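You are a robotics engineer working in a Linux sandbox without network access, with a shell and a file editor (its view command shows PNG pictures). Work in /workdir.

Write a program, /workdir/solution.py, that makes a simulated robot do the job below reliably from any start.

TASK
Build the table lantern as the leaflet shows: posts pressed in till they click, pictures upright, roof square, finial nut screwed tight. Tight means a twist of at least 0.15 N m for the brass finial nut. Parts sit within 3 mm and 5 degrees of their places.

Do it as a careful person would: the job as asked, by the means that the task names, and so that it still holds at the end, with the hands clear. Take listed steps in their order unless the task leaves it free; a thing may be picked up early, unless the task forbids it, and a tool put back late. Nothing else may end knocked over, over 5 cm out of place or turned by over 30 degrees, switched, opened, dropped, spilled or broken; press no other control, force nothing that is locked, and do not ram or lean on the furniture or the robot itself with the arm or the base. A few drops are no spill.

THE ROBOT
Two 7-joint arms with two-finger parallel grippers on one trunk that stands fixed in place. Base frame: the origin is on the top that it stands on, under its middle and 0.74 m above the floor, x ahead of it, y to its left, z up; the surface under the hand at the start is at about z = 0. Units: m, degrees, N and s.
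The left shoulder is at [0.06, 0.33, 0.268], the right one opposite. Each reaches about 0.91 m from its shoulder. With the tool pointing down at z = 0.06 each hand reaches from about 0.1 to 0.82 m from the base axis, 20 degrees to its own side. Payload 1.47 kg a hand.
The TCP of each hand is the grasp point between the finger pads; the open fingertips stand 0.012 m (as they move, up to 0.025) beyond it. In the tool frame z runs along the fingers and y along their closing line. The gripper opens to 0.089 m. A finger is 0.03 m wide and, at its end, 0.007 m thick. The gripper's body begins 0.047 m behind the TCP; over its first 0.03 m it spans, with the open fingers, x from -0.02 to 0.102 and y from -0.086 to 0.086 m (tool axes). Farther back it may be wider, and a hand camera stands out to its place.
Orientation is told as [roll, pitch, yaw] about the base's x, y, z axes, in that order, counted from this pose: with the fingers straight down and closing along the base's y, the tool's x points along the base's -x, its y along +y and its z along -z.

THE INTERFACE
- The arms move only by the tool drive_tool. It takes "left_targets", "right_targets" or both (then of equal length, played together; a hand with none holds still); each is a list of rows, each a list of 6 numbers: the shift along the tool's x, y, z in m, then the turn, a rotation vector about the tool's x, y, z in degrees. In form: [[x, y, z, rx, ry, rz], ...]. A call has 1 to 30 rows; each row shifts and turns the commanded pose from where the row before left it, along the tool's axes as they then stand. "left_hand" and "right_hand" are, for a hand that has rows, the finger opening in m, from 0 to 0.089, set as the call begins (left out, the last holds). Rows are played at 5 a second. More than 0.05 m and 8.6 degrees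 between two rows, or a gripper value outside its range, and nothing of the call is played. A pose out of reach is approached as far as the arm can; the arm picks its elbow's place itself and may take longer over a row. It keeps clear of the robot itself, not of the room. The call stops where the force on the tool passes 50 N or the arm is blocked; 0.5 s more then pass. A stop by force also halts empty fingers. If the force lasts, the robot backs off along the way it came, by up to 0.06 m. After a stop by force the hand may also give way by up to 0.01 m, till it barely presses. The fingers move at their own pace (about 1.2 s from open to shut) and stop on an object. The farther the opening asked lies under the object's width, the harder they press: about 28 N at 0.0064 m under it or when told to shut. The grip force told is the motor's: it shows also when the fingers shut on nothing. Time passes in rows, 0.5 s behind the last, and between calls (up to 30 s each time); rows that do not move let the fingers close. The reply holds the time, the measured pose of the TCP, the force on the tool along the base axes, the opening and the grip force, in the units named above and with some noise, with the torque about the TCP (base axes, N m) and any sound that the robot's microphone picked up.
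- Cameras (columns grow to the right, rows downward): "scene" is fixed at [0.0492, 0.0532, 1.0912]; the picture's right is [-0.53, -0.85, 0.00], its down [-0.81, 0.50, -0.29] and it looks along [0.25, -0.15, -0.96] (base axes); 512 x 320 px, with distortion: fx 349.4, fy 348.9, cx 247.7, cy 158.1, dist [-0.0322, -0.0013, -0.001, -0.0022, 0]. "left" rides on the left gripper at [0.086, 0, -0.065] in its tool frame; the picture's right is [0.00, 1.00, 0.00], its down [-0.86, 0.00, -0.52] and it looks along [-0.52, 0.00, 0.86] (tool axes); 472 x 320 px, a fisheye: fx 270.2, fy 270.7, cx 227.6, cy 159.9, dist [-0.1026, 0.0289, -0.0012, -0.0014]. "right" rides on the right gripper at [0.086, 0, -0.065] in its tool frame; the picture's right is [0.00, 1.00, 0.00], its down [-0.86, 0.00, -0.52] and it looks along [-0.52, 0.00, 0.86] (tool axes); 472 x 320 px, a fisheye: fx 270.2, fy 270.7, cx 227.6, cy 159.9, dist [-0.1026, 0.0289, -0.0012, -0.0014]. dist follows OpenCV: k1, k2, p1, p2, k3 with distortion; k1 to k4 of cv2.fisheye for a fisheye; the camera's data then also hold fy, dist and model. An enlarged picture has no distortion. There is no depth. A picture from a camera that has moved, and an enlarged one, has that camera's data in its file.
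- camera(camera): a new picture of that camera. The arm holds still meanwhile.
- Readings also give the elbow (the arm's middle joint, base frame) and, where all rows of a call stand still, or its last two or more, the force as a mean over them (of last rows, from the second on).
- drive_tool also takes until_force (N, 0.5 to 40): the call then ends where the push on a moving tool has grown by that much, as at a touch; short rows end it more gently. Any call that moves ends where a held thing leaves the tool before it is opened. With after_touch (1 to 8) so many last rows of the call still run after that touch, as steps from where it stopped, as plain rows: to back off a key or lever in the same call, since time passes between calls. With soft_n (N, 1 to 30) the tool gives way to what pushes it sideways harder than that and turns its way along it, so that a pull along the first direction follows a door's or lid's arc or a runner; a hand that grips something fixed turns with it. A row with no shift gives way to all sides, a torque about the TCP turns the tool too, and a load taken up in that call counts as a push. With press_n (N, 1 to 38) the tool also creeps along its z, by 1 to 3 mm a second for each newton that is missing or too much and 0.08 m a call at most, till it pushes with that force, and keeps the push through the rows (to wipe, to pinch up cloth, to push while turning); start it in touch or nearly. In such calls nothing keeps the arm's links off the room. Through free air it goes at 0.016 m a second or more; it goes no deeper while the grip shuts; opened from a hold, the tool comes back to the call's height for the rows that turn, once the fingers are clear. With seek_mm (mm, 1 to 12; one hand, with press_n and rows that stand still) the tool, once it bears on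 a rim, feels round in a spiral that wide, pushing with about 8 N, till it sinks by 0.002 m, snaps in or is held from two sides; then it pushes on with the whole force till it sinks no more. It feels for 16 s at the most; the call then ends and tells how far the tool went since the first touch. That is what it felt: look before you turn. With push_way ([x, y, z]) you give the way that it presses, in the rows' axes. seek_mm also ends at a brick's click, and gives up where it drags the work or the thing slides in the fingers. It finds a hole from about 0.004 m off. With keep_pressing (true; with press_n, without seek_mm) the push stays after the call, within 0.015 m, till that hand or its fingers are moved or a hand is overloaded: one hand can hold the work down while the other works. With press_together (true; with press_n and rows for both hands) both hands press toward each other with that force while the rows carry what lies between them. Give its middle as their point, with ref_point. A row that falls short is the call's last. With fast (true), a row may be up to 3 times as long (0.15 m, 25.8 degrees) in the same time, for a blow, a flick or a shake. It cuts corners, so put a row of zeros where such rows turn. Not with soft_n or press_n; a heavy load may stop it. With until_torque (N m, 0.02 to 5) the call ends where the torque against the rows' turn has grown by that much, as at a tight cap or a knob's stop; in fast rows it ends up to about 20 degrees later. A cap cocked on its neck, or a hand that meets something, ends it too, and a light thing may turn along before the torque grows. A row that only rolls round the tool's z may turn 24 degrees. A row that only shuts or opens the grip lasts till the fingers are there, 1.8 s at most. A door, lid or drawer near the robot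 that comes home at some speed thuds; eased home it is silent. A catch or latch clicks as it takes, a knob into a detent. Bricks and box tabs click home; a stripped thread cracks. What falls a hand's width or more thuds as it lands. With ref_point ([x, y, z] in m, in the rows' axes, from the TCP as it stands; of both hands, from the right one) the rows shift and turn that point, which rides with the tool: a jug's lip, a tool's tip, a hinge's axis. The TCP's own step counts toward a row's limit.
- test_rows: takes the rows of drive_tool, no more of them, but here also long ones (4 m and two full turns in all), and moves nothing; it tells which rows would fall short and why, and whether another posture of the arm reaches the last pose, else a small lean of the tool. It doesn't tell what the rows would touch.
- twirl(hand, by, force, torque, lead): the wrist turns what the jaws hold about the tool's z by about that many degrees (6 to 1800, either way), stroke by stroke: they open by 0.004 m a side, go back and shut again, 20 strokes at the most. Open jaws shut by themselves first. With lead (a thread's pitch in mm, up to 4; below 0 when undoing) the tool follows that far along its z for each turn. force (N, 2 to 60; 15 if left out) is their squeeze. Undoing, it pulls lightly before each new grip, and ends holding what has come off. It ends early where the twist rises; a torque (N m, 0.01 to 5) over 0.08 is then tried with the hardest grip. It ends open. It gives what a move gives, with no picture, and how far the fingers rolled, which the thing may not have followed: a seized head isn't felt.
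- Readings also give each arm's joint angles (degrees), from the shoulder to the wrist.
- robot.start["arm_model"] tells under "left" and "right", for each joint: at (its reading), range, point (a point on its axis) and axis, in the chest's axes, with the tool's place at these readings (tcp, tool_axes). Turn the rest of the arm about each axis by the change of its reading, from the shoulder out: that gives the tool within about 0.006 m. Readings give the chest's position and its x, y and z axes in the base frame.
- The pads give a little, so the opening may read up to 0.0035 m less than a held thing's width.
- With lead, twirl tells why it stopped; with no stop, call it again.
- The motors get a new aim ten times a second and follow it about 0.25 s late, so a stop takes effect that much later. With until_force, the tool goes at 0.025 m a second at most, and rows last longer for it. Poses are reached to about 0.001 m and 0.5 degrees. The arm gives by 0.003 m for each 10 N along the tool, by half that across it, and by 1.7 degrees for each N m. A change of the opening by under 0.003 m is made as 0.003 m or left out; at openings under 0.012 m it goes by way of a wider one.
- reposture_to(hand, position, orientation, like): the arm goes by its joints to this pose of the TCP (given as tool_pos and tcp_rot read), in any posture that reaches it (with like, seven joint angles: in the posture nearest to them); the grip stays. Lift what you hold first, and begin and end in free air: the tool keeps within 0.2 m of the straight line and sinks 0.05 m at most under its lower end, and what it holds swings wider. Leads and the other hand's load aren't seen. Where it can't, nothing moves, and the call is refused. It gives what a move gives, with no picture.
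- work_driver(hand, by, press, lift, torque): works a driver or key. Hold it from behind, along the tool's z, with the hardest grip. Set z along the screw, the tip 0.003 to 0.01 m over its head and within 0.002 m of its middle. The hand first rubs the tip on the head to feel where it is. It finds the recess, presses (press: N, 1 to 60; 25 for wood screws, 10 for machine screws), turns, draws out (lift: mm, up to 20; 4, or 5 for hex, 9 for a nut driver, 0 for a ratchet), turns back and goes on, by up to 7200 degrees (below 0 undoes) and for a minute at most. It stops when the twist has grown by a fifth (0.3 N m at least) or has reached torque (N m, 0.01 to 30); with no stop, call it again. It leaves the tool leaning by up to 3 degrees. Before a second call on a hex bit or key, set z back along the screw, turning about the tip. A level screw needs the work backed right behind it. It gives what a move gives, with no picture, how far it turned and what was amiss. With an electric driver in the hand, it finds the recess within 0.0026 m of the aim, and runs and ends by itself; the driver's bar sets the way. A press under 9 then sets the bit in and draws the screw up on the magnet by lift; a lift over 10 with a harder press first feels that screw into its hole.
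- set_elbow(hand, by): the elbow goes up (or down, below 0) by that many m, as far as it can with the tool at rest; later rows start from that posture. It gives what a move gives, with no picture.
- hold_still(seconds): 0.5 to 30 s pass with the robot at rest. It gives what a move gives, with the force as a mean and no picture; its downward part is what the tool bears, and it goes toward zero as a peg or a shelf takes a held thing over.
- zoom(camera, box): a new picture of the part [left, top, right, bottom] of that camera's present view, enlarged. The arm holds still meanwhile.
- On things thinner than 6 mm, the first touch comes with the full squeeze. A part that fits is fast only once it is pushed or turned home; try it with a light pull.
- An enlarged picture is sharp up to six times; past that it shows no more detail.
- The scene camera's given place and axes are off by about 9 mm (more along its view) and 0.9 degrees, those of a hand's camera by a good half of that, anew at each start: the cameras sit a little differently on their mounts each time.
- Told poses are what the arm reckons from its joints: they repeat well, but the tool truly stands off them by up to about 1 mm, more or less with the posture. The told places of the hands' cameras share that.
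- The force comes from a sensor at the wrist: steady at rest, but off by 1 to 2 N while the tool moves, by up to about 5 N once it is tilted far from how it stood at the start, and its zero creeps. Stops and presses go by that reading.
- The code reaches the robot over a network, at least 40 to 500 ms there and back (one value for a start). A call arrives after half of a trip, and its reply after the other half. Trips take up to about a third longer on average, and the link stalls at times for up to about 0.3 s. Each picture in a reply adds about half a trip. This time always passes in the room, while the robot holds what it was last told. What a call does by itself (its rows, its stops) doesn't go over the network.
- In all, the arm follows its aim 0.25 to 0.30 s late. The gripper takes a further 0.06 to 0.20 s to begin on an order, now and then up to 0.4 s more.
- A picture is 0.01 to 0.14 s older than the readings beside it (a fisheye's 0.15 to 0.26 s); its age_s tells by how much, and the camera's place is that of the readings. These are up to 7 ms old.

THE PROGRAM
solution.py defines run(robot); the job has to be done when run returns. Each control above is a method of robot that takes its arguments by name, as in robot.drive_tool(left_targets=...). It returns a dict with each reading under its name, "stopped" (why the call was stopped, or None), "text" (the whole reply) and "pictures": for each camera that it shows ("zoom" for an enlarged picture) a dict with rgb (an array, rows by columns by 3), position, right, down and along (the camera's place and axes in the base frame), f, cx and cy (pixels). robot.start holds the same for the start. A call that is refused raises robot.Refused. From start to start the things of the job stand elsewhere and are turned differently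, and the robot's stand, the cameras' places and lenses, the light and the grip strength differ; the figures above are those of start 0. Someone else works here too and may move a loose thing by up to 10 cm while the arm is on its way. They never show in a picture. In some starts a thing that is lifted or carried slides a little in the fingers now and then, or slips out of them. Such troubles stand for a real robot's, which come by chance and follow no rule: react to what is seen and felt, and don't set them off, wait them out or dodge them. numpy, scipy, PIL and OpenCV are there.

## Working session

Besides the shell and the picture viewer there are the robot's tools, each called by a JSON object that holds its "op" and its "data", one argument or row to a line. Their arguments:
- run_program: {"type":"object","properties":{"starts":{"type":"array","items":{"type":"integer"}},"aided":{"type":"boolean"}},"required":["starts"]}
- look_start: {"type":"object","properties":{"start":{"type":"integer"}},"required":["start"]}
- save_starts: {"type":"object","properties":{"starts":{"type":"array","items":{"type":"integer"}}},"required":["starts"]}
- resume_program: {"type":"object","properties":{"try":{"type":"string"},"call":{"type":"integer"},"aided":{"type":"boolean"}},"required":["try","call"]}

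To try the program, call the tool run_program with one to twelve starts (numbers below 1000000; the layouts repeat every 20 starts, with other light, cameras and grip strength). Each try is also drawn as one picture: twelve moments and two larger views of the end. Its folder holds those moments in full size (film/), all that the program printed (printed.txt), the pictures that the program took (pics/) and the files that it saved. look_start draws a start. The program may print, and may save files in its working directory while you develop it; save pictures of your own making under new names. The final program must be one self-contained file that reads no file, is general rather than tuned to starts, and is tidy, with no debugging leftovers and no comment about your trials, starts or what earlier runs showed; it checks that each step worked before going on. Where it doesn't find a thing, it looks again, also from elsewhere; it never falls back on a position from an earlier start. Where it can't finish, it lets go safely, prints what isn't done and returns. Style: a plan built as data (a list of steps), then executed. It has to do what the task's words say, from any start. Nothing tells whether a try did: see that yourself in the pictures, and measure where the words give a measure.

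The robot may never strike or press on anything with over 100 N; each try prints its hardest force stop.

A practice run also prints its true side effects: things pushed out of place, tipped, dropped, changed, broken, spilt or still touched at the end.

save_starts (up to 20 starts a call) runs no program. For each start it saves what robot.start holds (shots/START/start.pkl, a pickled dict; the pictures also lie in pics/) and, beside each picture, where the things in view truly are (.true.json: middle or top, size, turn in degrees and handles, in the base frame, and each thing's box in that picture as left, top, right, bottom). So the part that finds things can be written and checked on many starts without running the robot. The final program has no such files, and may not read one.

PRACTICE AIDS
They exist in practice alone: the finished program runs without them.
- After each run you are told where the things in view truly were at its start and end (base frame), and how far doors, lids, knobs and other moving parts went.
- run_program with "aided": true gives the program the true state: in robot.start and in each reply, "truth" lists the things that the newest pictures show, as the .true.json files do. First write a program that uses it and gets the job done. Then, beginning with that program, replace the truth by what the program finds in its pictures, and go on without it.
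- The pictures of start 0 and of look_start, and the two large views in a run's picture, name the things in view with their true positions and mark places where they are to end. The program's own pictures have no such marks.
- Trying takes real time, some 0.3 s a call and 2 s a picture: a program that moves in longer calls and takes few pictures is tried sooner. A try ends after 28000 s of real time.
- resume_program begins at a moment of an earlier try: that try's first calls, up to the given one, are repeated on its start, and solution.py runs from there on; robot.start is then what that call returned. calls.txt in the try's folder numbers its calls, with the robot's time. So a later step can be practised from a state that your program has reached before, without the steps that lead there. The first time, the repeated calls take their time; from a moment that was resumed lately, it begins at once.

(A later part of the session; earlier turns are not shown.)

```bash
cd /workdir; cat dev/src/e_job.py
```

```text
# ---------------------------------------------------------------- the job

# width: between the fingers; grip: height of the TCP on the part; gap: opening for the approach;
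# play: how far it may slide down in the fingers; period: the turn after which the part is the same;
# aside: how far it is held aside to see the lantern; tilts: about how it may rest after a fall, in degrees
Kind = namedtuple("Kind", "name shape width grip gap play period aside tilts")
KINDS = {kind.name: kind for kind in [
    Kind("socket", SOCKET, 0.046, 0.0405, 0.070, 0.017, 15 * DEG, 0, (0, 25, 90, 180)),
    Kind("candle", CANDLE, 0.037, 0.060, 0.060, 0.026, 15 * DEG, 0, (0, 20, 90)),
    Kind("post", POST, 0.018, 0.134, 0.040, 0.042, QUARTER, 0, (0, 7)),
    Kind("panel", PANEL, 0.0036, 0.127, 0.024, 0.038, np.pi, 0, (0, 12, 24)),
    Kind("frame", FRAME, 0.006, 0.047, 0.030, 0.048, QUARTER, 0.05, (0, 12, 24)),
    Kind("roof", ROOF, 0.030, 0.054, 0.055, 0.017, QUARTER, 0.08, (0, 12, 24, 38)),
    Kind("nut", NUT, 0.026, 0.028, 0.050, 0.017, 15 * DEG, 0, (0, 90, 124)),
]}

# seat: the part's place on the base; entry: how far above it the part first meets the lantern;
# loose: how far above it the part may lie before it is fastened
Step = namedtuple("Step", "name kind seat entry loose fasten")

Grasp = namedtuple("Grasp", "cost item hand penalty tool")

# Where the hands look for things: x, y and the wrist's twist in degrees. The last is for looking again.
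STATIONS = {"left": [(0.33, 0.0, 50), (0.27, 0.22, 100), (0.36, -0.05, 215), (0.40, 0.18, 175)],
            "right": [(0.34, -0.18, 50), (0.30, -0.42, 95), (0.38, -0.25, 200), (0.48, -0.50, 150)]}
# Views of the base for calibrating a camera: twist in degrees, distance, pitch in degrees.
CLOSE_VIEWS = [(230, 0.29, 0), (170, 0.29, 20), (110, 0.30, 0), (50, 0.40, 0)]
# How far the tool may lean toward its camera's side on a part, in degrees, and what that costs.
LEANS = {0: 0, 15: 0.0065, -15: 0.007, 25: 0.011}
# How a round part that lies is taken to stand it up: how far from its foot, and with what lean in degrees.
LYING = {SOCKET: (0.017, 0), CANDLE: (0.022, 20), NUT: (0.015, 10)}
# Where a part that meets a rim is tried next.
TAPS = np.vstack([(0, 0), ring(1.0 * MM, 0, 5)[[0, 2, 4, 1, 3], :2], ring(2.2 * MM, 0, 9)[:, :2]])
ATTEMPTS = 7


def clearance(load):
    """How far above other things a part is carried, so that it still clears them if it slides."""
    return max([0.03] + [kind.play for kind in KINDS.values() if load and load.shape is kind.shape])


def lies(pose):
    return lean_of(pose) > 55 * DEG


def grasp_on(kind, yaw, lean):
    """The tool's pose on a part; the fingertips reach no lower on it for leaning."""
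    height = kind.grip + 0.015 * abs(np.sin(lean)) - fingertip(kind.width) * (1 - np.cos(lean))
    return flat(z=height, yaw=yaw) @ pose_of(turn=(0, -lean, 0)) @ DOWN


def grasp_across(kind, pose, lean, turn):
    """The tool's pose across a round part that lies; unless turned, with the part's top toward the camera."""
    yaw = np.arctan2(-pose[1, 2], -pose[0, 2]) + turn
    tool = flat(*carry(pose, (0, 0, LYING[kind.shape][0])), yaw) @ pose_of(turn=(0, -lean, 0)) @ DOWN
    ground = carry(pose, kind.shape.points)[:, 2].min()
    spare = carry(tool, gripper_corners(kind.width)[:4])[:, 2].min() - 2.5 * MM - (ground if ground > 8 * MM else 0)
    return tool @ flat(z=spare / np.cos(lean))


class Job:
    """The two hands, and what is known of the table and of the lantern."""

    def __init__(self, robot):
        self.robot = robot
        self.hands = [Hand(robot, "right"), Hand(robot, "left")]
        self.lots, self.missing = dict(LOTS), set(LOTS)
        self.base = flat()              # pose of the lantern's base
        self.built = []                 # Items on the base, in its frame
        self.surveys, self.surveyed = 0, False
        self.far, self.right = 0.7, -0.7    # x and y up to which the table is known to be free of walls
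        self.stray = None               # where the step's part was last known, if it has gone astray
        self.tried = []                 # tool poses already chosen in this step
        self.needed = 0.55              # the share of a thing's edges that has to show where it is expected

    def lantern(self, levels=(-1, 1)):
        items = [Item(BASE, flat()), *self.built]
        newest = [item for item in items if item.shape is items[-1].shape]
        return Item(Group(items, levels, items[:1] if len(items) < 4 else newest), self.base)

    def loose(self, but=None):
        return [item for name, lot in self.lots.items() if name not in self.missing for item in lot if item is not but]

    def remove(self, item):
        for name, lot in self.lots.items():
            self.lots[name] = [other for other in lot if other is not item]

    def seat_under(self, step, pose):
        """The step's seat, turned to match, if a part at that pose already lies on it."""
        offset = inverse(self.base @ step.seat) @ pose
        twist = 0 if step.kind.shape in ROUND else wrap(yaw_of(offset), step.kind.period)
        if apart(offset, flat()) < step.loose + 2 * MM and abs(offset[2, 3]) < step.loose + 5 * MM:
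            if lean_of(offset) < 4 * DEG and abs(twist) < 2.5 * DEG:
                return step.seat @ flat(yaw=yaw_of(offset) - twist)
        return None

    def obstacles(self, places, reach, but=None, above=-1):
        """Points of the things that stand within reach of any of the places, seen from above."""
        points = np.vstack([carry(pose, shape.skin) for shape, pose in [self.lantern(), *self.loose(but)]])
        near = np.any([np.hypot(*(points[:, :2] - place[:2, 3]).T) < reach for place in places], axis=0)
        return np.vstack([points[near & (points[:, 2] > above)], (0, 0, -1)])

    def clear_of_walls(self, tool, opening=OPEN):
        x, y, _ = carry(tool, gripper_corners(opening)).T
        return x.max() < self.far + 0.02 and y.min() > self.right - 0.02

    # ------------------------------------------------------------ getting about

    def floor(self, hand, goal):
        """A height that clears everything on the way to the goal."""
        reach = 0.03 + max(0.05, hand.load.shape.radius if hand.load else 0)
        tallest = self.obstacles([hand.aim, *hand.arc(hand.aim, goal)], reach)[:, 2].max()
        return max(tallest, 0.183, self.lantern().shape.top) + clearance(hand.load)

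    def route(self, hand, goal):
        return hand.route(goal, self.floor(hand, goal))

    def free(self, hand):
        """Gets an arm going that is stuck: a step toward its easy reach, and the elbow back over the arm."""
        polar = hand.polar(hand.aim)
        polar[:3] += np.clip(0.33 - polar[0], -0.04, 0.04), 0, 0.04
        high = hand.aim[2, 3] - hand.hang(hand.aim) > self.obstacles([hand.aim], 0.25)[:, 2].max() + 0.05
        if high:
            hand.unwind()
        hand.move(hand.from_polar(polar), until_force=6)

    def park(self, hand):
        twist = np.clip(hand.polar(hand.aim)[3], 60 * DEG, 200 * DEG)
        goal = hand.from_polar([0.33, hand.side * 50 * DEG, 0.38, twist, 0, 0, 0])
        for _ in range(3):
            if apart(hand.pose, goal) > 0.03 and not hand.follow(self.route(hand, goal)):
                if hand.pose[2, 3] - hand.hang(hand.pose) > self.floor(hand, goal) - 0.02:
                    hand.follow(hand.arc(hand.aim, goal))
                if apart(hand.pose, goal) > 0.03:
                    self.free(hand)
        hand.raise_elbow()
        if apart(hand.pose, goal) < 0.03 and hand.drift() > 35 * DEG:
            hand.unwind()

    def make_way(self, hand):
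        for other in self.hands:
            if other is not hand:
                self.park(other)

    def travel(self, hand, goal, opening=None):
        self.make_way(hand)
        arrived = hand.follow(self.route(hand, goal) + [goal] * 2, opening)
        hand.check_hold()
        if not arrived:
            raise Stuck(f"the {hand.name} hand did not get where it was sent")

    # ------------------------------------------------------------ finding things

    def eye(self, hand, point, distance, twist, pitch=0):
        """Takes the camera to where it sees the point, with an easier twist of the wrist if need be."""
        self.make_way(hand)
        twists = [twist + ease * (120 - twist) for ease in (0, 0.25, 0.5, 1)] + [70, 35]
        goals = [hand.eyeing(point, distance, twist * DEG, pitch * DEG) for twist in twists]
        for goal in filter(self.clear_of_walls, goals):
            if hand.reaches(self.route(hand, goal)):
                hand.follow(self.route(hand, goal) + [goal] * 2, OPEN)
                return

    def overview(self, hand):
        """Wide pictures of the hand's side of the table, from other places each time."""
        views = []
        aside = 0.04 * min(self.surveys, 1) * np.array([np.cos(2 * self.surveys), np.sin(2 * self.surveys), 0])
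        for x, y, twist in STATIONS[hand.name][:4 if self.surveys else 3]:
            self.eye(hand, [x, y, 0] + aside, 0.5, twist, 20)
            views.append(hand.look())
        return views

    def calibrate(self, hand, wide):
        """Finds how the hand's camera sits, from views of the base from several sides."""
        views, top = [], self.base @ flat(z=BASE.top)
        for twist, distance, pitch in CLOSE_VIEWS:
            self.eye(hand, top[:3, 3], distance, twist, pitch)
            views.append(hand.look(carry(self.base, BASE.points), 0.02))
        spans = {X: 0.02, Y: 0.02, Z: 0.012, YAW: 5 * DEG}
        fits = [fit([view], Item(BASE, self.base), spans, (), top) for view in views + wide]
        good = [(view, found.pose) for view, found in zip(views + wide, fits) if found.score > 0.5 and found.count > 100]
        if sum(view in views for view, _ in good) < 3:
            raise Lost("the base is not where it was")
        mount, base, borne = calibrate(*zip(*good))
        if borne < 0.75:
            raise Lost("the views of the base do not agree")
        hand.mount, hand.calibrated, self.base = mount, True, base
        for view in wide:
            view.set_mount(mount)

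    def survey(self, step):
        """Finds the lantern and all that still lies on the table."""
        wide = {hand: self.overview(hand) for hand in self.hands if not hand.load}
        self.surveys += 1
        views = sum(wide.values(), [])
        survey = Survey(views)
        (merit,), (lantern,) = survey.find([self.lantern()], [])
        if merit < 0.9:
            raise Lost("the lantern's base was not found")
        self.base = lantern.pose
        for hand in reversed(wide):
            if not hand.calibrated:
                self.calibrate(hand, wide[hand])
                survey = Survey(views)
        if self.stray is not None:
            self.lots[step.kind.name] = []
        taken = [self.lantern()]
        for name, lot in self.lots.items():
            merits, items = survey.find(lot, taken) if lot else ([0], lot)
            if np.median(merits[1:] or merits) > 1.0:
                self.lots[name] = items
                self.missing.discard(name)
            for item, merit in zip(self.lots[name], merits):
                if item.shape is step.kind.shape and merit < 1.0 and self.surveys > 1 and self.stray is None:
                    self.remove(item)
                    self.stray = item.pose
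            taken += [] if name in self.missing else self.lots[name]
        x, y, _ = np.vstack([carry(pose, shape.points) for shape, pose in taken]).T
        self.far, self.right = max(self.far, x.max()), min(self.right, y.min())
        if self.stray is not None:
            self.search(step, views)
        self.surveyed = not self.missing or self.surveys > 1

    def search(self, step, wide):
        """Finds a part that has fallen, by close looks at its seat and at the places where its colour shows."""
        kind, seat = step.kind, self.base @ step.seat
        known = [Item(shape, self.base @ pose) for shape, pose in [Item(BASE, flat()), *self.built]] + self.loose()
        masked = [item for item in known if item.shape.top > 0.05 or item.shape.colour == kind.shape.colour]
        places = [place for place in Survey(wide, masked).strays(kind, self.stray)
                  if self.clear_of_walls(flat(*place[:2, 3]) @ DOWN, kind.gap)
                  and 0.12 < min(hand.polar(place)[0] for hand in self.hands) < 0.66]
        places = [seat] * int(apart(self.stray, seat) < 0.08) + places[:3]
        reach, fits = 0.03 + max(kind.shape.radius, kind.shape.top / 2), []
        for place in (flat(*place[:3, 3]) for place in places):
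            hand, views = min(self.hands, key=lambda hand: abs(hand.polar(place)[0] - 0.38)), []
            for twist in np.array([50, 130, 210]) + 20 * (self.surveys % 3):
                self.eye(hand, carry(place, (0, 0, 0.02)), 0.38, twist)
                views.append(hand.look(carry(place, drum((reach, 0), (reach / 2, kind.shape.top))), 0))
            fits.append(locate(views, kind, place, known))
            if 0.45 < fits[-1].score < 0.7:
                middle = carry(fits[-1].pose, (0, 0, kind.shape.top / 2))
                fits.append(locate(views, kind, flat(*middle[:2], place[2, 3]), known))
            if fits[-1].score > 0.7:
                break
        best = max(fits, key=lambda found: found.score, default=Fit(seat, 0, 0))
        if best.score < 0.45:
            raise Lost(f"the {kind.name} was not found")
        self.lots[kind.name], self.stray = [Item(kind.shape, best.pose)], best.pose
        self.missing.discard(kind.name)

    # ------------------------------------------------------------ taking a part

    def awkwardness(self, hand, tool, room):
        """The cost of a tool pose: nearness to things, turn of the wrist, and having been tried."""
        twist = hand.polar(tool)[3]
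        if not 25 * DEG < twist < 335 * DEG:
            return np.inf
        repeats = sum(apart(tool, old) < 0.02 and abs(yaw_of(inverse(old) @ tool)) < 40 * DEG for old in self.tried)
        return ((abs(twist - hand.polar(hand.aim)[3]) + abs(twist - 150 * DEG)) * MM + 0.006 * repeats
                + max(0, 0.012 - room) * (1 if room else 3) + hand.strain(tool))

    def tool_poses(self, step, item):
        """Poses of the tool on the item that would do for the step, each with a penalty."""
        kind = step.kind
        if lies(item.pose):
            if kind.shape not in LYING:
                return []
            ways = [(LYING[kind.shape][1], 0, 0), (0, np.pi, 0.02), (15, np.pi, 0.025), (-15, np.pi, 0.03)]
            return [(grasp_across(kind, item.pose, lean * DEG, turn), penalty) for lean, turn, penalty in ways]
        leans = LEANS if self.seat_under(step, item.pose) is None else [0]
        grasps = [(grasp_on(kind, yaw, lean * DEG), lean) for lean in leans for yaw in np.arange(0, 359 * DEG, kind.period)]
        return [(item.pose @ grasp, LEANS[lean] * (2 if kind.shape is NUT else 1)) for grasp, lean in grasps
< truncated lines 273-337 >
...iews.append(hand.look(carry(item.pose, kind.shape.points), 0.015))
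            hand.move(above, rest=2)
        else:
            self.travel(hand, above, kind.gap)
        views.append(hand.look(carry(item.pose, kind.shape.points), 0.015))
        frame = upright(item.pose @ flat(z=min(kind.shape.top, kind.grip + 0.02)))
        found = fit(views, item, spans, [self.lantern(), *self.loose(item)], frame)
        if found.score < self.needed:
            raise Lost(f"the {kind.name} is not where it was")
        return found.pose

    def seize(self, hand, kind, item, tool):
        """Closes the hand on a part, at a tool pose that is corrected by a close look."""
        grasp = inverse(item.pose) @ tool
        place = self.measure(hand, kind, item, self.approach(kind, tool, 0.04))
        if not all(hand.move(goal, until_force=6) for goal in (self.approach(kind, place @ grasp), place @ grasp)):
            raise Lost(f"the fingers met something on the way to the {kind.name}")
        hand.grip(0)
        if not hand.holds(kind.width):
            hand.grip(kind.gap)
            raise Lost(f"the fingers did not close on the {kind.name}")
        x, _, z = carry(inverse(hand.pose) @ place, grasp[:3, 3])
        hand.load, hand.origin = Item(kind.shape, pose_of((x, 0, z)) @ inverse(grasp)), place

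    def take(self, step):
        _, item, hand, _, tool = self.choose(step)
        self.seize(hand, step.kind, item, tool)
        self.remove(item)
        self.stray = None
        return hand

    def stand_up(self, hand, kind):
        """Sets a part that was taken lying down on a free spot, so nearly upright that it settles on its foot.

        If it is held the wrong way round for that, it is laid there, to be taken again.
        """
        hand.lift()
        rights = hand.load.pose[0, 2] > 0
        turn = [np.pi, 0, 55 * DEG, 0] if rights else [QUARTER, *hand.polar(hand.origin @ inverse(hand.load.pose))[4:]]
        tools = [hand.from_polar([radius, hand.side * bearing * DEG, 0.03, *turn])
                 for radius in (0.47, 0.53) for bearing in range(10, -61, -10)]
        obstacles = self.obstacles(tools, 0.35)
        rooms = [min(0.08, hand.room(tool, OPEN, obstacles)) for tool in tools]
        if max(rooms) < 0.025:
            raise Trouble(f"there is no room to stand the {kind.name} up")
        tool = tools[np.argmax(rooms)]
        self.park(hand)
        self.travel(hand, raised(tool, hand.hang(tool) - 0.01))
        hand.sink(0.03, 4)
        if not hand.holds(kind.width):
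            raise Trouble(f"the {kind.name} slipped out of the fingers")
        pose = self.release(hand, kind).pose
        self.stray = flat(*pose[:2, 3]) if rights else pose
        self.lots[kind.name] = [Item(kind.shape, self.stray)]

    # ------------------------------------------------------------ putting it in

    def lookout(self, hand, step, seat):
        """An upright tool pose near the seat, from which the camera sees both the load and the lantern."""
        tool = self.base @ seat @ inverse(hand.load.pose)
        lookout = raised(upright(tool @ DOWN), step.entry + 0.005 + clearance(hand.load)) @ flat(x=step.kind.aside) @ DOWN
        if lean_of(tool @ DOWN) > 5 * DEG:
            return raised(lookout, max(0, self.floor(hand, lookout) + hand.hang(lookout) - lookout[2, 3]))
        return lookout

    def choose_seat(self, hand, step):
        """Of the part's equal turns on its seat, the one that suits the hand best."""
        obstacles = self.obstacles([self.base @ step.seat], 0.3, above=0.05)

        def tool_at(seat):
            return self.base @ seat @ inverse(hand.load.pose)

        def cost(seat):
            cramp = 0.14 + step.kind.shape.radius - hand.polar(self.lookout(hand, step, seat))[0]
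            room = hand.room(raised(tool_at(seat), -0.016), step.kind.gap, obstacles)
            return self.awkwardness(hand, tool_at(seat), room) + 0.3 * max(0, cramp)

        def reached(seat):
            lookout = self.lookout(hand, step, seat)
            return hand.reaches(self.route(hand, lookout), hand.arc(lookout, tool_at(seat)))

        seats = sorted((step.seat @ flat(yaw=yaw) for yaw in np.arange(0, 359 * DEG, step.kind.period)), key=cost)
        self.make_way(hand)
        seat = next((seat for seat in seats[:12] if cost(seat) < cost(seats[0]) + 0.02 and reached(seat)), seats[0])
        self.tried.append(tool_at(seat))
        return seat

    def check_load(self, hand, kind):
        """Measures how the part sits in the fingers, with more play if it is not about where it was taken."""
        if not hand.holds(kind.width):
            raise Trouble(f"the {kind.name} slipped out of the fingers")
        view = hand.look(carry(hand.held().pose, kind.shape.points), 0.012)
        slender, wide = kind.shape in (POST, PANEL), kind.shape in (FRAME, ROOF)
        view.in_front = [] if slender else view.in_front
        grasp = inverse(hand.load.pose)
        yaw = yaw_of(grasp @ DOWN)
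        play = max(0.01, kind.play + kind.grip - hand.load.pose[2, 3])
        body = Item(Group([Item(kind.shape, flat(yaw=-yaw))]), hand.held().pose @ flat(z=0.003 - play / 2, yaw=yaw))
        spans = {X: 0.4 * MM if slender or kind.shape is NUT else 2 * MM, Y: 1.5 * MM, Z: 0.003 + play / 2}
        spans.update({PITCH: 2 * DEG} if slender else {YAW: 3 * DEG} if wide else {})
        frame = body.pose @ flat(z=kind.grip)
        found = fit([view], body, spans, (), frame)
        for more in [{YAW: 30 * DEG}] * wide + [{X: 5 * MM, PITCH: 8 * DEG}]:
            if found.score < 0.65:
                other = fit([view], body, {**spans, **more}, (), frame)
                found = other if other.score > found.score + 0.12 else found
        if found.score > 0.45:
            seen = inverse(hand.pose) @ found.pose @ flat(yaw=-yaw)
            seen[1, 3] = (seen[1, 3] + hand.load.pose[1, 3]) / 2
            if slender and lean_of(grasp @ seen) < 2 * DEG:
                seen[:3, :3] = hand.load.pose[:3, :3]
            hand.load = Item(kind.shape, seen)

    def check_lantern(self, hand, level):
        """Measures where the lantern stands, by its edges at about the given height."""
        lantern = self.lantern((min(level, 0.185) - 0.02, level + 0.02))
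        view = hand.look(carry(self.base, block(0.068, 0.068, min(level, 0.185), level)), 0.005)
        found = fit([view], lantern, {X: 6 * MM, Y: 6 * MM, YAW: 2 * DEG}, [*self.loose(), hand.held()], raised(self.base, level))
        if found.score < self.needed:
            raise Lost("the lantern is not where it was")
        self.base = found.pose

    def put(self, hand, step):
        """Brings the held part to its seat. Returns the seat, turned as the part lies on it."""
        hand.lift()
        seat = self.choose_seat(hand, step)
        lookout = self.lookout(hand, step, seat)
        if step.kind.aside:
            # A wide part comes near the shoulder only with the elbow up, which turns the shoulder's bulge away.
            self.travel(hand, hand.out_to(lookout, 0.33))
            hand.raise_elbow()
        self.travel(hand, lookout)
        self.check_load(hand, step.kind)
        self.check_lantern(hand, step.seat[2, 3] + step.entry)
        over = raised(self.base @ seat @ inverse(hand.load.pose), step.entry + clearance(hand.load))
        if lean_of(over @ DOWN) > 5 * DEG:
            self.travel(hand, over)
        elif step.kind.aside:
            hand.move(over)
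        if not self.insert(hand, self.base @ seat, step.entry, step.loose):
            raise Trouble(f"the {step.name} does not go in")
        return seat

    @staticmethod
    def insert(hand, target, entry, loose):
        """Lowers the held part on its target, feeling round for the way in where it meets a rim."""
        goal = target @ inverse(hand.load.pose)
        if not hand.move(raised(goal, entry + 6 * MM), 0.01):
            return False
        for tap, shift in enumerate(TAPS):
            if tap:
                hand.follow([raised(hand.aim, 3 * MM), shifted(goal, (*shift, hand.aim[2, 3] - goal[2, 3] + 3 * MM))])
            for force in (4, 9):
                hand.sink(hand.gap(target) + 0.02, force, 0.005 if entry > 0.05 else 0.004)
                if not hand.touched or hand.opening < 1.5 * MM:
                    return False
                if hand.gap(target) < loose:
                    return hand.gap(target) > -8 * MM
                if tap and hand.gap(target) > entry - 1 * MM:
                    break
            if hand.gap(target) < entry - 0.06:
                break
        return False

    @staticmethod
    def release(hand, kind):
        """Opens the hand and lifts it off the part, which it returns."""
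        item = hand.held()
        hand.grip(kind.gap)
        hand.load = None
        hand.move(raised(hand.aim, kind.shape.top - kind.grip + 0.08), 0.025, rest=2)
        return item

    def stays(self, hand, item):
        """Whether a part that was let go shows square on its seat, from where the hand is or else from aside."""
        shape, pose = item
        spans = {X: 4 * MM, Y: 4 * MM, **({} if shape in ROUND else {YAW: 5 * DEG})}
        for twist in (None, 70, 160):
            if twist:
                self.eye(hand, carry(pose, (0, 0, shape.top)), 0.25, twist)
            view = hand.look(carry(pose, shape.points), 0.01)
            found = fit([view], item, spans, [self.lantern()], raised(pose, shape.top))
            square = apart(found.pose, pose) < 3.5 * MM and abs(yaw_of(inverse(pose) @ found.pose)) < 3 * DEG
            if square and found.score > (0.42 if shape in ROUND else 0.58):
                return True
        return False

    # ------------------------------------------------------------ steps and their troubles

    def attempt(self, step):
        """One go at a step. Tells whether it is done."""
        while not self.surveyed:
            self.survey(step)
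        hand, seat = next((hand for hand in self.hands if hand.load), None), None
        if hand is None:
            hand = self.take(step)
            seat = self.seat_under(step, hand.origin)
        if lies(hand.origin):
            self.stand_up(hand, step.kind)
            return False
        if seat is None:
            seat = self.put(hand, step)
        fastened = step.fasten(hand, self.base @ seat)
        item = self.release(hand, step.kind)
        if not fastened:
            self.lots[step.kind.name], self.stray = [Item(item.shape, upright(item.pose))], item.pose
        elif step.fasten is settle and not self.stays(hand, Item(item.shape, self.base @ seat)):
            self.stray = item.pose
            raise Lost(f"the {step.name} does not show on its seat")
        else:
            self.built.append(Item(item.shape, seat))
        return fastened

    def carry_out(self, step):
        self.tried, last = [], Trouble(f"the {step.name} could not be fitted")
        for attempt in range(ATTEMPTS):
            self.needed = 0.42 if attempt else 0.55
            try:
                if self.attempt(step):
                    return
            except Trouble as trouble:
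                print(f"{step.name}: {trouble}")
                self.recover(step, trouble)
                last = trouble
        raise last

    def recover(self, step, trouble):
        self.surveyed &= not isinstance(trouble, Lost)
        for hand in self.hands:
            if hand.load:
                hand.rest(1.5)
            if hand.load and not hand.holds(step.kind.width):
                self.stray, self.surveyed, hand.load = hand.held().pose, False, None
            if not hand.load or isinstance(trouble, Stuck) or hand.drift() > 55 * DEG:
                self.park(hand)

    def finish(self):
        """Puts back whatever is still held, and takes the hands away."""
        for hand in self.hands:
            if hand.load:
                self.make_way(hand)
                hand.follow(self.route(hand, raised(hand.origin @ inverse(hand.load.pose), 0.05)))
                self.insert(hand, hand.origin, 0.035, 0.004)
                hand.grip(hand.opening + 0.02)
                hand.load = None
        for hand in self.hands:
            self.park(hand)


def settle(hand, seat):
    """Presses a part that lies loose down on its seat."""
    hand.sink(0.02, 9, 0.002)
    if hand.gap(seat) > 4 * MM:
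        raise Trouble("the part does not settle")
    return True


def click(hand, seat):
    """Presses a post in, harder each time and from straight above its hole. Tells whether it clicked.

    A hard press slides the post up against the palm, whose height then shows if it stands in its hole at all.
    """
    height = hand.gap(seat)
    for force in (19, 19, 25, 33):
        if not hand.clicked:
            hand.sink(0.04, force, 0.002)
        if hand.clicked:
            return True
        hand.move(shifted(hand.aim, (*(seat - hand.aim)[:2, 3], 0)), 0.002, until_force=12)
    slide = inverse(hand.pose)[:3, :3] @ (0, 0, height - hand.gap(seat))
    hand.load = Item(POST, shifted(hand.load.pose, slide))
    if hand.pose[2, 3] - seat[2, 3] > POST.top - 0.040:
        raise Trouble("the post does not click")
    return hand.clicked


def screw(hand, seat):
    """Turns the nut down its thread, which takes an upright hand and a deep hold. Tells whether it got tight.

    A nut that binds within its first turns may have caught the thread askew, and is undone again.
    """
    if lean_of(hand.pose @ DOWN) > 4 * DEG or hand.load.pose[2, 3] > KINDS["nut"].grip + 5 * MM:
        return False
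    if hand.gap(seat) > 7.5 * MM:
        hand.sink(0.012, 4, 0.002)
    total = 0
    for _ in range(4):
        turns, tight = hand.twirl(5, 0.25)
        total += turns
        if tight and total < 1.5:
            hand.twirl(-2, 0.6)
        if tight:
            return total >= 1.5
    return False


PLAN = [
    Step("socket", KINDS["socket"], flat(z=0.014), 0.016, 0.004, settle),
    Step("candle", KINDS["candle"], flat(z=0.018), 0.030, 0.004, settle),
    *[Step(f"post {k + 1}", KINDS["post"], flat(0.05 * i, 0.05 * j, 0.016), 0.014, 0.005, click)
      for k, (i, j) in enumerate(CORNERS)],
    *[Step(f"panel {k + 1}", KINDS["panel"], flat(yaw=k * QUARTER) @ flat(0, 0.05, 0.030), 0.153, 0.004, settle)
      for k in range(4)],
    Step("top frame", KINDS["frame"], flat(z=0.170), 0.013, 0.004, settle),
    Step("roof", KINDS["roof"], flat(z=0.186), 0.056, 0.004, settle),
    Step("finial nut", KINDS["nut"], flat(z=0.230), 0.012, 0.009, screw),
]


def run(robot):
    job, steps = Job(robot), list(PLAN)
    try:
        for hand in job.hands[::-1]:
            job.park(hand)
        while steps:
            job.carry_out(steps[0])
            steps.pop(0)
        print("The lantern is built.")
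    except (Trouble, robot.Refused) as trouble:
        print(f"Stopped, as {trouble}. Not done: {', '.join(step.name for step in steps)}.")
    job.finish()
```

```bash
cd /workdir; sed -n 268,342p dev/src/e_job.py; cat dev/src/d_hand.py
```

```text
            ways = [(LYING[kind.shape][1], 0, 0), (0, np.pi, 0.02), (15, np.pi, 0.025), (-15, np.pi, 0.03)]
            return [(grasp_across(kind, item.pose, lean * DEG, turn), penalty) for lean, turn, penalty in ways]
        leans = LEANS if self.seat_under(step, item.pose) is None else [0]
        grasps = [(grasp_on(kind, yaw, lean * DEG), lean) for lean in leans for yaw in np.arange(0, 359 * DEG, kind.period)]
        return [(item.pose @ grasp, LEANS[lean] * (2 if kind.shape is NUT else 1)) for grasp, lean in grasps
                if carry(step.seat @ grasp, gripper_corners(kind.width))[:, 2].min() >= BASE.top]

    def carrying_height(self, kind):
        return max(0.183, self.lantern().shape.top) + clearance(kind) + kind.grip

    def grasps(self, step, item):
        """The ways to take the item for the step that leave room for the hand."""
        kind, seat = step.kind, self.base @ step.seat
        obstacles = self.obstacles([item.pose], 0.3, item)
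        on_stud = (np.hypot(*(obstacles[:, :2] - item.pose[:2, 3]).T) < 0.012) & (obstacles[:, 2] > 0.2)
        obstacles = obstacles[~on_stud]
        seated = self.seat_under(step, item.pose) is not None
        height = self.carrying_height(kind)
        for tool, penalty in self.tool_poses(step, item):
            if (carry(tool, gripper_corners(kind.width))[:, 2].min() < 0 or lean_of(tool @ DOWN) > 45 * DEG
                    or not self.clear_of_walls(tool, kind.gap)):
                continue
            stops = [raised(tool, height - tool[2, 3]), flat(*seat[:2, 3], height) @ DOWN, raised(seat, kind.grip) @ DOWN]
            for hand in self.hands:
                room = hand.room(tool, kind.gap, obstacles)
                cost = (self.awkwardness(hand, tool, room) + max(map(hand.strain, stops))
                        + 0.05 * max(np.hypot(*(stop[:2, 3] - hand.shoulder)) for stop in stops)
                        + 0.01 * apart(hand.pose, seat) + penalty)
                if (room > 1 * MM or seated) and np.isfinite(cost):
                    yield Grasp(cost, item, hand, penalty, tool)

    @staticmethod
    def approach(kind, tool, extra=0.0):
        """The tool pose drawn back till the fingers are clear of the part."""
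        return tool @ flat(z=kind.grip - kind.shape.top - 0.035 - extra)

    def choose(self, step):
        """The best way to take a part for the step that the arm can reach."""
        items = self.lots.get(step.kind.name) if self.stray is not None else self.loose()
        items = [item for item in items if item.shape is step.kind.shape]
        if not items:
            raise Lost(f"the {step.kind.name} was not found")
        tests = Counter()
        for grasp in sorted((grasp for item in items for grasp in self.grasps(step, item)), key=lambda grasp: grasp.cost):
            hand, above = grasp.hand, self.approach(step.kind, grasp.tool, 0.04)
            tests[hand, grasp.penalty] += 1
            if tests[hand, grasp.penalty] > 3:
                continue
            self.make_way(hand)
            hand.raise_elbow()
            if hand.drift() > 55 * DEG:
                self.park(hand)
            if hand.opening > step.kind.gap + 4 * MM:
                hand.grip(step.kind.gap)
            lifted = raised(grasp.tool, max(0, self.carrying_height(step.kind) - grasp.tool[2, 3]))
            if hand.reaches(self.route(hand, above), [grasp.tool], hand.straight(grasp.tool, lifted, 0.06)):
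                self.tried.append(grasp.tool)
                return grasp
        raise Lost(f"no {step.kind.name} is within reach")

    def measure(self, hand, kind, item, above):
        """Fits a part from close above. A panel shows only its edge from there, so it is also seen from aside."""
        spans, views = {X: 0.012, Y: 0.012}, []
        if kind.shape not in ROUND or lies(item.pose):
            spans[YAW] = 6 * DEG
        if kind.shape is PANEL:
            spans[ROLL] = 3 * DEG
            sides = [above @ pose_of((0, y, 0)) for y in (-0.045, 0.045)]
            self.travel(hand, min(sides, key=lambda side: abs(hand.polar(side)[0] - 0.35)), kind.gap)
            views.append(hand.look(carry(item.pose, kind.shape.points), 0.015))
            hand.move(above, rest=2)
        else:
            self.travel(hand, above, kind.gap)
        views.append(hand.look(carry(item.pose, kind.shape.points), 0.015))
        frame = upright(item.pose @ flat(z=min(kind.shape.top, kind.grip + 0.02)))
# ---------------------------------------------------------------- a hand

STILL = [0.0] * 6
OPEN = 0.089


class Hand:
    """One arm with its gripper and its camera."""

    def __init__(self, robot, name):
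        self.robot, self.name = robot, name
        self.side = 1 if name == "left" else -1
        self.shoulder = np.array([0.06, 0.33 * self.side])
        self.mount, self.calibrated = np.zeros(6), False
        self.clicked = False            # whether a click was heard since the fingers last moved
        self.read(robot.start)
        self.aim, self.readings = self.pose, 1
        picture = robot.start["pictures"][name]
        axes = Rotation.from_matrix(np.column_stack([picture["right"], picture["down"], picture["along"]]))
        self.lens = View(picture, pose_of(picture["position"], axes.as_rotvec()), self.mount)
        self.camera = inverse(self.pose) @ self.lens.told
        self.load = None                # what it holds, as an Item in the tool's frame
        self.origin = None              # where that lay

    def read(self, reply):
        turn = Rotation.from_euler("xyz", reply[self.name + "_tcp_rot"], degrees=True).as_rotvec()
        self.pose = pose_of(reply[self.name + "_tool_pos"], turn) @ DOWN
        self.opening = reply[self.name + "_opening"]
        self.joints = np.array(reply[self.name + "_joint angles"]) * DEG
        self.force = np.array(reply[self.name + "_force"])
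        self.stopped = reply["stopped"] or ""
        self.touched = "as much as was asked" in self.stopped
        self.clicked |= "snap" in reply["text"] or "click" in reply["text"]

    def held(self):
        return Item(self.load.shape, self.pose @ self.load.pose)

    def holds(self, width):
        return max(width - 3.5 * MM, 1.5 * MM) < self.opening < width + 2.5 * MM

    def gap(self, target):
        """How far the held part is above the target."""
        return self.held().pose[2, 3] - target[2, 3]

    def polar(self, tool):
        """A tool pose as radius, bearing and height from the shoulder, the wrist's twist, and the lean."""
        x, y = tool[:2, 3] - self.shoulder
        bearing, yaw = np.arctan2(y, x), yaw_of(tool @ DOWN)
        twist = self.side * (yaw - bearing) % (2 * np.pi)
        return np.array([np.hypot(x, y), bearing, tool[2, 3], twist, *turn_of(flat(yaw=-yaw) @ tool @ DOWN)])

    def from_polar(self, polar):
        radius, bearing, z, twist = polar[:4]
        x, y = self.shoulder + radius * np.array([np.cos(bearing), np.sin(bearing)])
        return flat(x, y, z, bearing + self.side * twist) @ pose_of(turn=polar[4:]) @ DOWN

    def out_to(self, tool, radius):
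        """The tool pose, moved out from the shoulder to at least that radius."""
        polar = self.polar(tool)
        return self.from_polar([max(polar[0], radius), *polar[1:]])

    def arc(self, start, goal, step=0.04):
        """Poses from start to goal that swing round the shoulder and keep the wrist within its range."""
        a, b = self.polar(start), self.polar(goal)
        if abs(wrap(a[3])) < 45 * DEG and np.allclose(start[:3, :3], self.aim[:3, :3]):
            a[3] = wrap(a[3]) + 2 * np.pi * (self.joints[6] > 0)
        d = b - a
        length = np.linalg.norm([d[0], d[1] * max(a[0], b[0]), d[2]])
        turning = np.hypot(d[1] + self.side * d[3], np.linalg.norm(d[4:]))
        count = int(np.ceil(max(length / step, turning / (7.5 * DEG), 1)))
        return [self.from_polar(a + d * k / count) for k in range(1, count + 1)]

    @staticmethod
    def straight(start, goal, step=0.02):
        shift, turn = goal[:3, 3] - start[:3, 3], turn_of(inverse(start) @ goal)
        count = int(np.ceil(max(np.linalg.norm(shift) / step, np.linalg.norm(turn) / (5 * DEG), 1)))
        return [shifted(start, shift * k / count) @ pose_of(turn=turn * k / count) for k in range(1, count + 1)]

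    def rows_along(self, path):
        steps = [inverse(a) @ b for a, b in zip([self.aim] + path, path)]
        return [[*map(float, step[:3, 3]), *map(float, turn_of(step) / DEG)] for step in steps]

    def follow(self, path, opening=None, **options):
        """Drives the tool through the poses. Tells whether it got to the last one.

        The rows count from the commanded pose, which is not told: `aim` keeps track of it.
        """
        if opening is not None:
            options[self.name + "_hand"] = float(np.clip(opening, 0, OPEN))
        for first in range(0, len(path), 30):
            start, part = self.aim, path[first:first + 30]
            self.read(self.robot.drive_tool(**{self.name + "_targets": self.rows_along(part)}, **options))
            if self.touched:
                way = part[-1][:3, 3] - start[:3, 3]
                self.aim = shifted(start, way * (way @ (self.pose - start)[:3, 3]) / (way @ way))
                return False
            miss = inverse(part[-1]) @ self.pose
            if self.stopped or np.linalg.norm(miss[:3, 3]) > 6 * MM or np.linalg.norm(turn_of(miss)) > 2 * DEG:
                self.aim, self.readings = self.pose, 1
                return False
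            self.aim, self.readings = part[-1], self.readings + 1
            if np.linalg.norm(self.force) < 3:
                share = 1 / min(self.readings, 6)
                self.aim = self.aim @ pose_of(miss[:3, 3] * share * 1.3, turn_of(miss) * share)
        return True

    def move(self, goal, step=0.02, rest=0, **options):
        return self.follow(self.straight(self.aim, goal, step) + [goal] * rest, **options)

    def check_hold(self):
        if "left the tool" in self.stopped or self.load and self.opening < 1.5 * MM:
            raise Trouble(f"the {self.name} hand lost its load")

    def lift(self):
        self.move(raised(self.aim, 0.03), 0.008)
        self.check_hold()

    def sink(self, depth, force, step=0.004):
        """Goes straight down until the push grows by `force`, by `depth` at the most."""
        self.move(raised(self.aim, -depth), step, until_force=force)

    def hang(self, tool):
        """How far the gripper and what it holds reach below the TCP, at a tool pose."""
        points = [gripper_corners(0.012), gripper_corners(self.opening)]
        points += [carry(self.load.pose, self.load.shape.points)] if self.load else []
        return -(np.vstack(points) @ tool[2, :3]).min()

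    def room(self, tool, opening, points):
        """How far the points stay from the gripper and from the wrist's housing, at a tool pose."""
        x, y, z = carry(inverse(tool), points).T
        gaps = [np.linalg.norm(np.maximum([np.maximum(back - x, x - front), np.abs(y) - side, z - end], 0), axis=0).min()
                for back, front, side, end in gripper_boxes(opening)]
        wrist = carry(tool, (0, 0, -0.247))
        outward = np.cross(tool[:3, 2], np.cross([*(wrist[:2] - self.shoulder), 0], tool[:3, 2]))
        housing = wrist - 0.076 * outward / np.linalg.norm(outward)
        return max(0, min(*gaps, np.linalg.norm(points - housing, axis=1).min() - 0.065))

    def strain(self, tool):
        """How far a tool pose lies outside the arm's easy reach."""
        wrist = tool[:3, 3] - 0.247 * tool[:3, 2]
        span = np.hypot(np.hypot(*(wrist[:2] - self.shoulder)) - 0.076, wrist[2] - 0.268)
        return max(0, span - 0.61, 0.14 - span, 0.25 - np.hypot(*(wrist[:2] - self.shoulder * [1, -1])))

    def route(self, goal, floor):
        """Poses that lead to the goal: up, across with everything above the height `floor`, and down."""
        if apart(self.aim, goal) < 3 * MM and np.linalg.norm(turn_of(inverse(self.aim) @ goal)) < 2 * DEG:
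            return self.straight(self.aim, goal, 0.03)
        height = floor + max(self.hang(pose) for pose in [self.aim, *self.arc(self.aim, goal)])
        up, over = (raised(pose, max(0, height - pose[2, 3])) for pose in (self.aim, goal))
        rise = self.straight(self.aim, up, 0.03) if up[2, 3] > self.aim[2, 3] + 2 * MM else []
        return rise + self.arc(up, over) + self.straight(over, goal, 0.03)

    def reaches(self, *legs):
        """Whether the arm can follow the paths, one after the other."""
        path = [pose for leg in legs for pose in leg[::-1][::max(1, len(leg) // 6)][::-1]]
        return "fall short" not in self.robot.test_rows(**{self.name + "_targets": self.rows_along(path)})["text"]

    def grip(self, opening):
        self.follow([self.aim] * 2, opening)
        self.clicked = False

    def rest(self, seconds=0.5):
        self.read(self.robot.hold_still(seconds=seconds))

    def twirl(self, turns, torque):
        """Screws what lies between the fingers on or off. Returns the turns made, and if the twist rose to the torque."""
        reply = self.robot.twirl(hand=self.name, by=360 * turns, force=15, torque=torque, lead=1.0 if turns > 0 else -1.0)
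        self.read(reply)
        self.aim, self.readings = self.pose, 1
        return reply.get("fingers rolled", 0) / 360, "rose to the torque" in self.stopped

    def drift(self):
        """How far the elbow has drifted to a side, where the arm soon meets its limits."""
        return max(abs(self.joints[2]), 0.8 * abs(self.joints[0] + self.side * self.polar(self.pose)[1]))

    def raise_elbow(self):
        """Brings an elbow that has drifted aside back up, with the tool at rest."""
        if self.drift() > 25 * DEG:
            self.read(self.robot.set_elbow(hand=self.name, by=0.3))

    def unwind(self):
        """Takes the arm back to its usual posture, which swings the tool about a little."""
        _, bearing, _, twist = self.polar(self.pose)[:4] / DEG
        turn = Rotation.from_matrix((self.pose @ DOWN)[:3, :3]).as_euler("xyz", degrees=True)
        posture = [float(-self.side * bearing), -29, 0, 127, 0, 82, float(twist - 180)]
        with contextlib.suppress(self.robot.Refused):
            self.read(self.robot.reposture_to(hand=self.name, position=self.pose[:3, 3].tolist(),
                                              orientation=turn.tolist(), like=posture))
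            self.aim, self.readings = self.pose, 1

    def eyeing(self, point, distance, twist, pitch=0.0, off_axis=10 * DEG):
        """A tool pose from which the camera sees the point, `off_axis` away from the fingers."""
        bearing = np.arctan2(*(point[:2] - self.shoulder)[::-1])
        tool = flat(yaw=bearing + self.side * twist) @ pose_of(turn=(0, pitch, 0)) @ DOWN
        sight = carry(tool @ self.camera, distance * np.array([0, -np.sin(off_axis), np.cos(off_axis)]))
        return shifted(tool, point - sight)

    def view_from(self, tool):
        """The camera's model for a tool pose, good for projecting only."""
        self.lens.told = tool @ self.camera
        self.lens.set_mount(self.mount)
        return self.lens

    def look(self, points=None, margin=0.01):
        """A picture, enlarged to the given points if there are any."""
        if points is None:
            picture = self.robot.camera(camera=self.name)["pictures"][self.name]
        else:
            lens = self.view_from(self.pose)
            pixels = np.clip(lens.project(points), 0, lens.size)
            half = max(30, np.ptp(pixels, axis=0).max() / 2 + margin / lens.pixel_size(points.mean(axis=0)))
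            half = np.minimum(half, lens.size / 2)
            middle = np.clip((pixels.min(axis=0) + pixels.max(axis=0)) / 2, half, lens.size - half)
            box = [int(v) for v in (*(middle - half), *(middle + half))]
            picture = self.robot.zoom(camera=self.name, box=box)["pictures"]["zoom"]
        return View(picture, self.pose @ self.camera, self.mount, [Item(finger_shape(self.opening), self.pose)])
```

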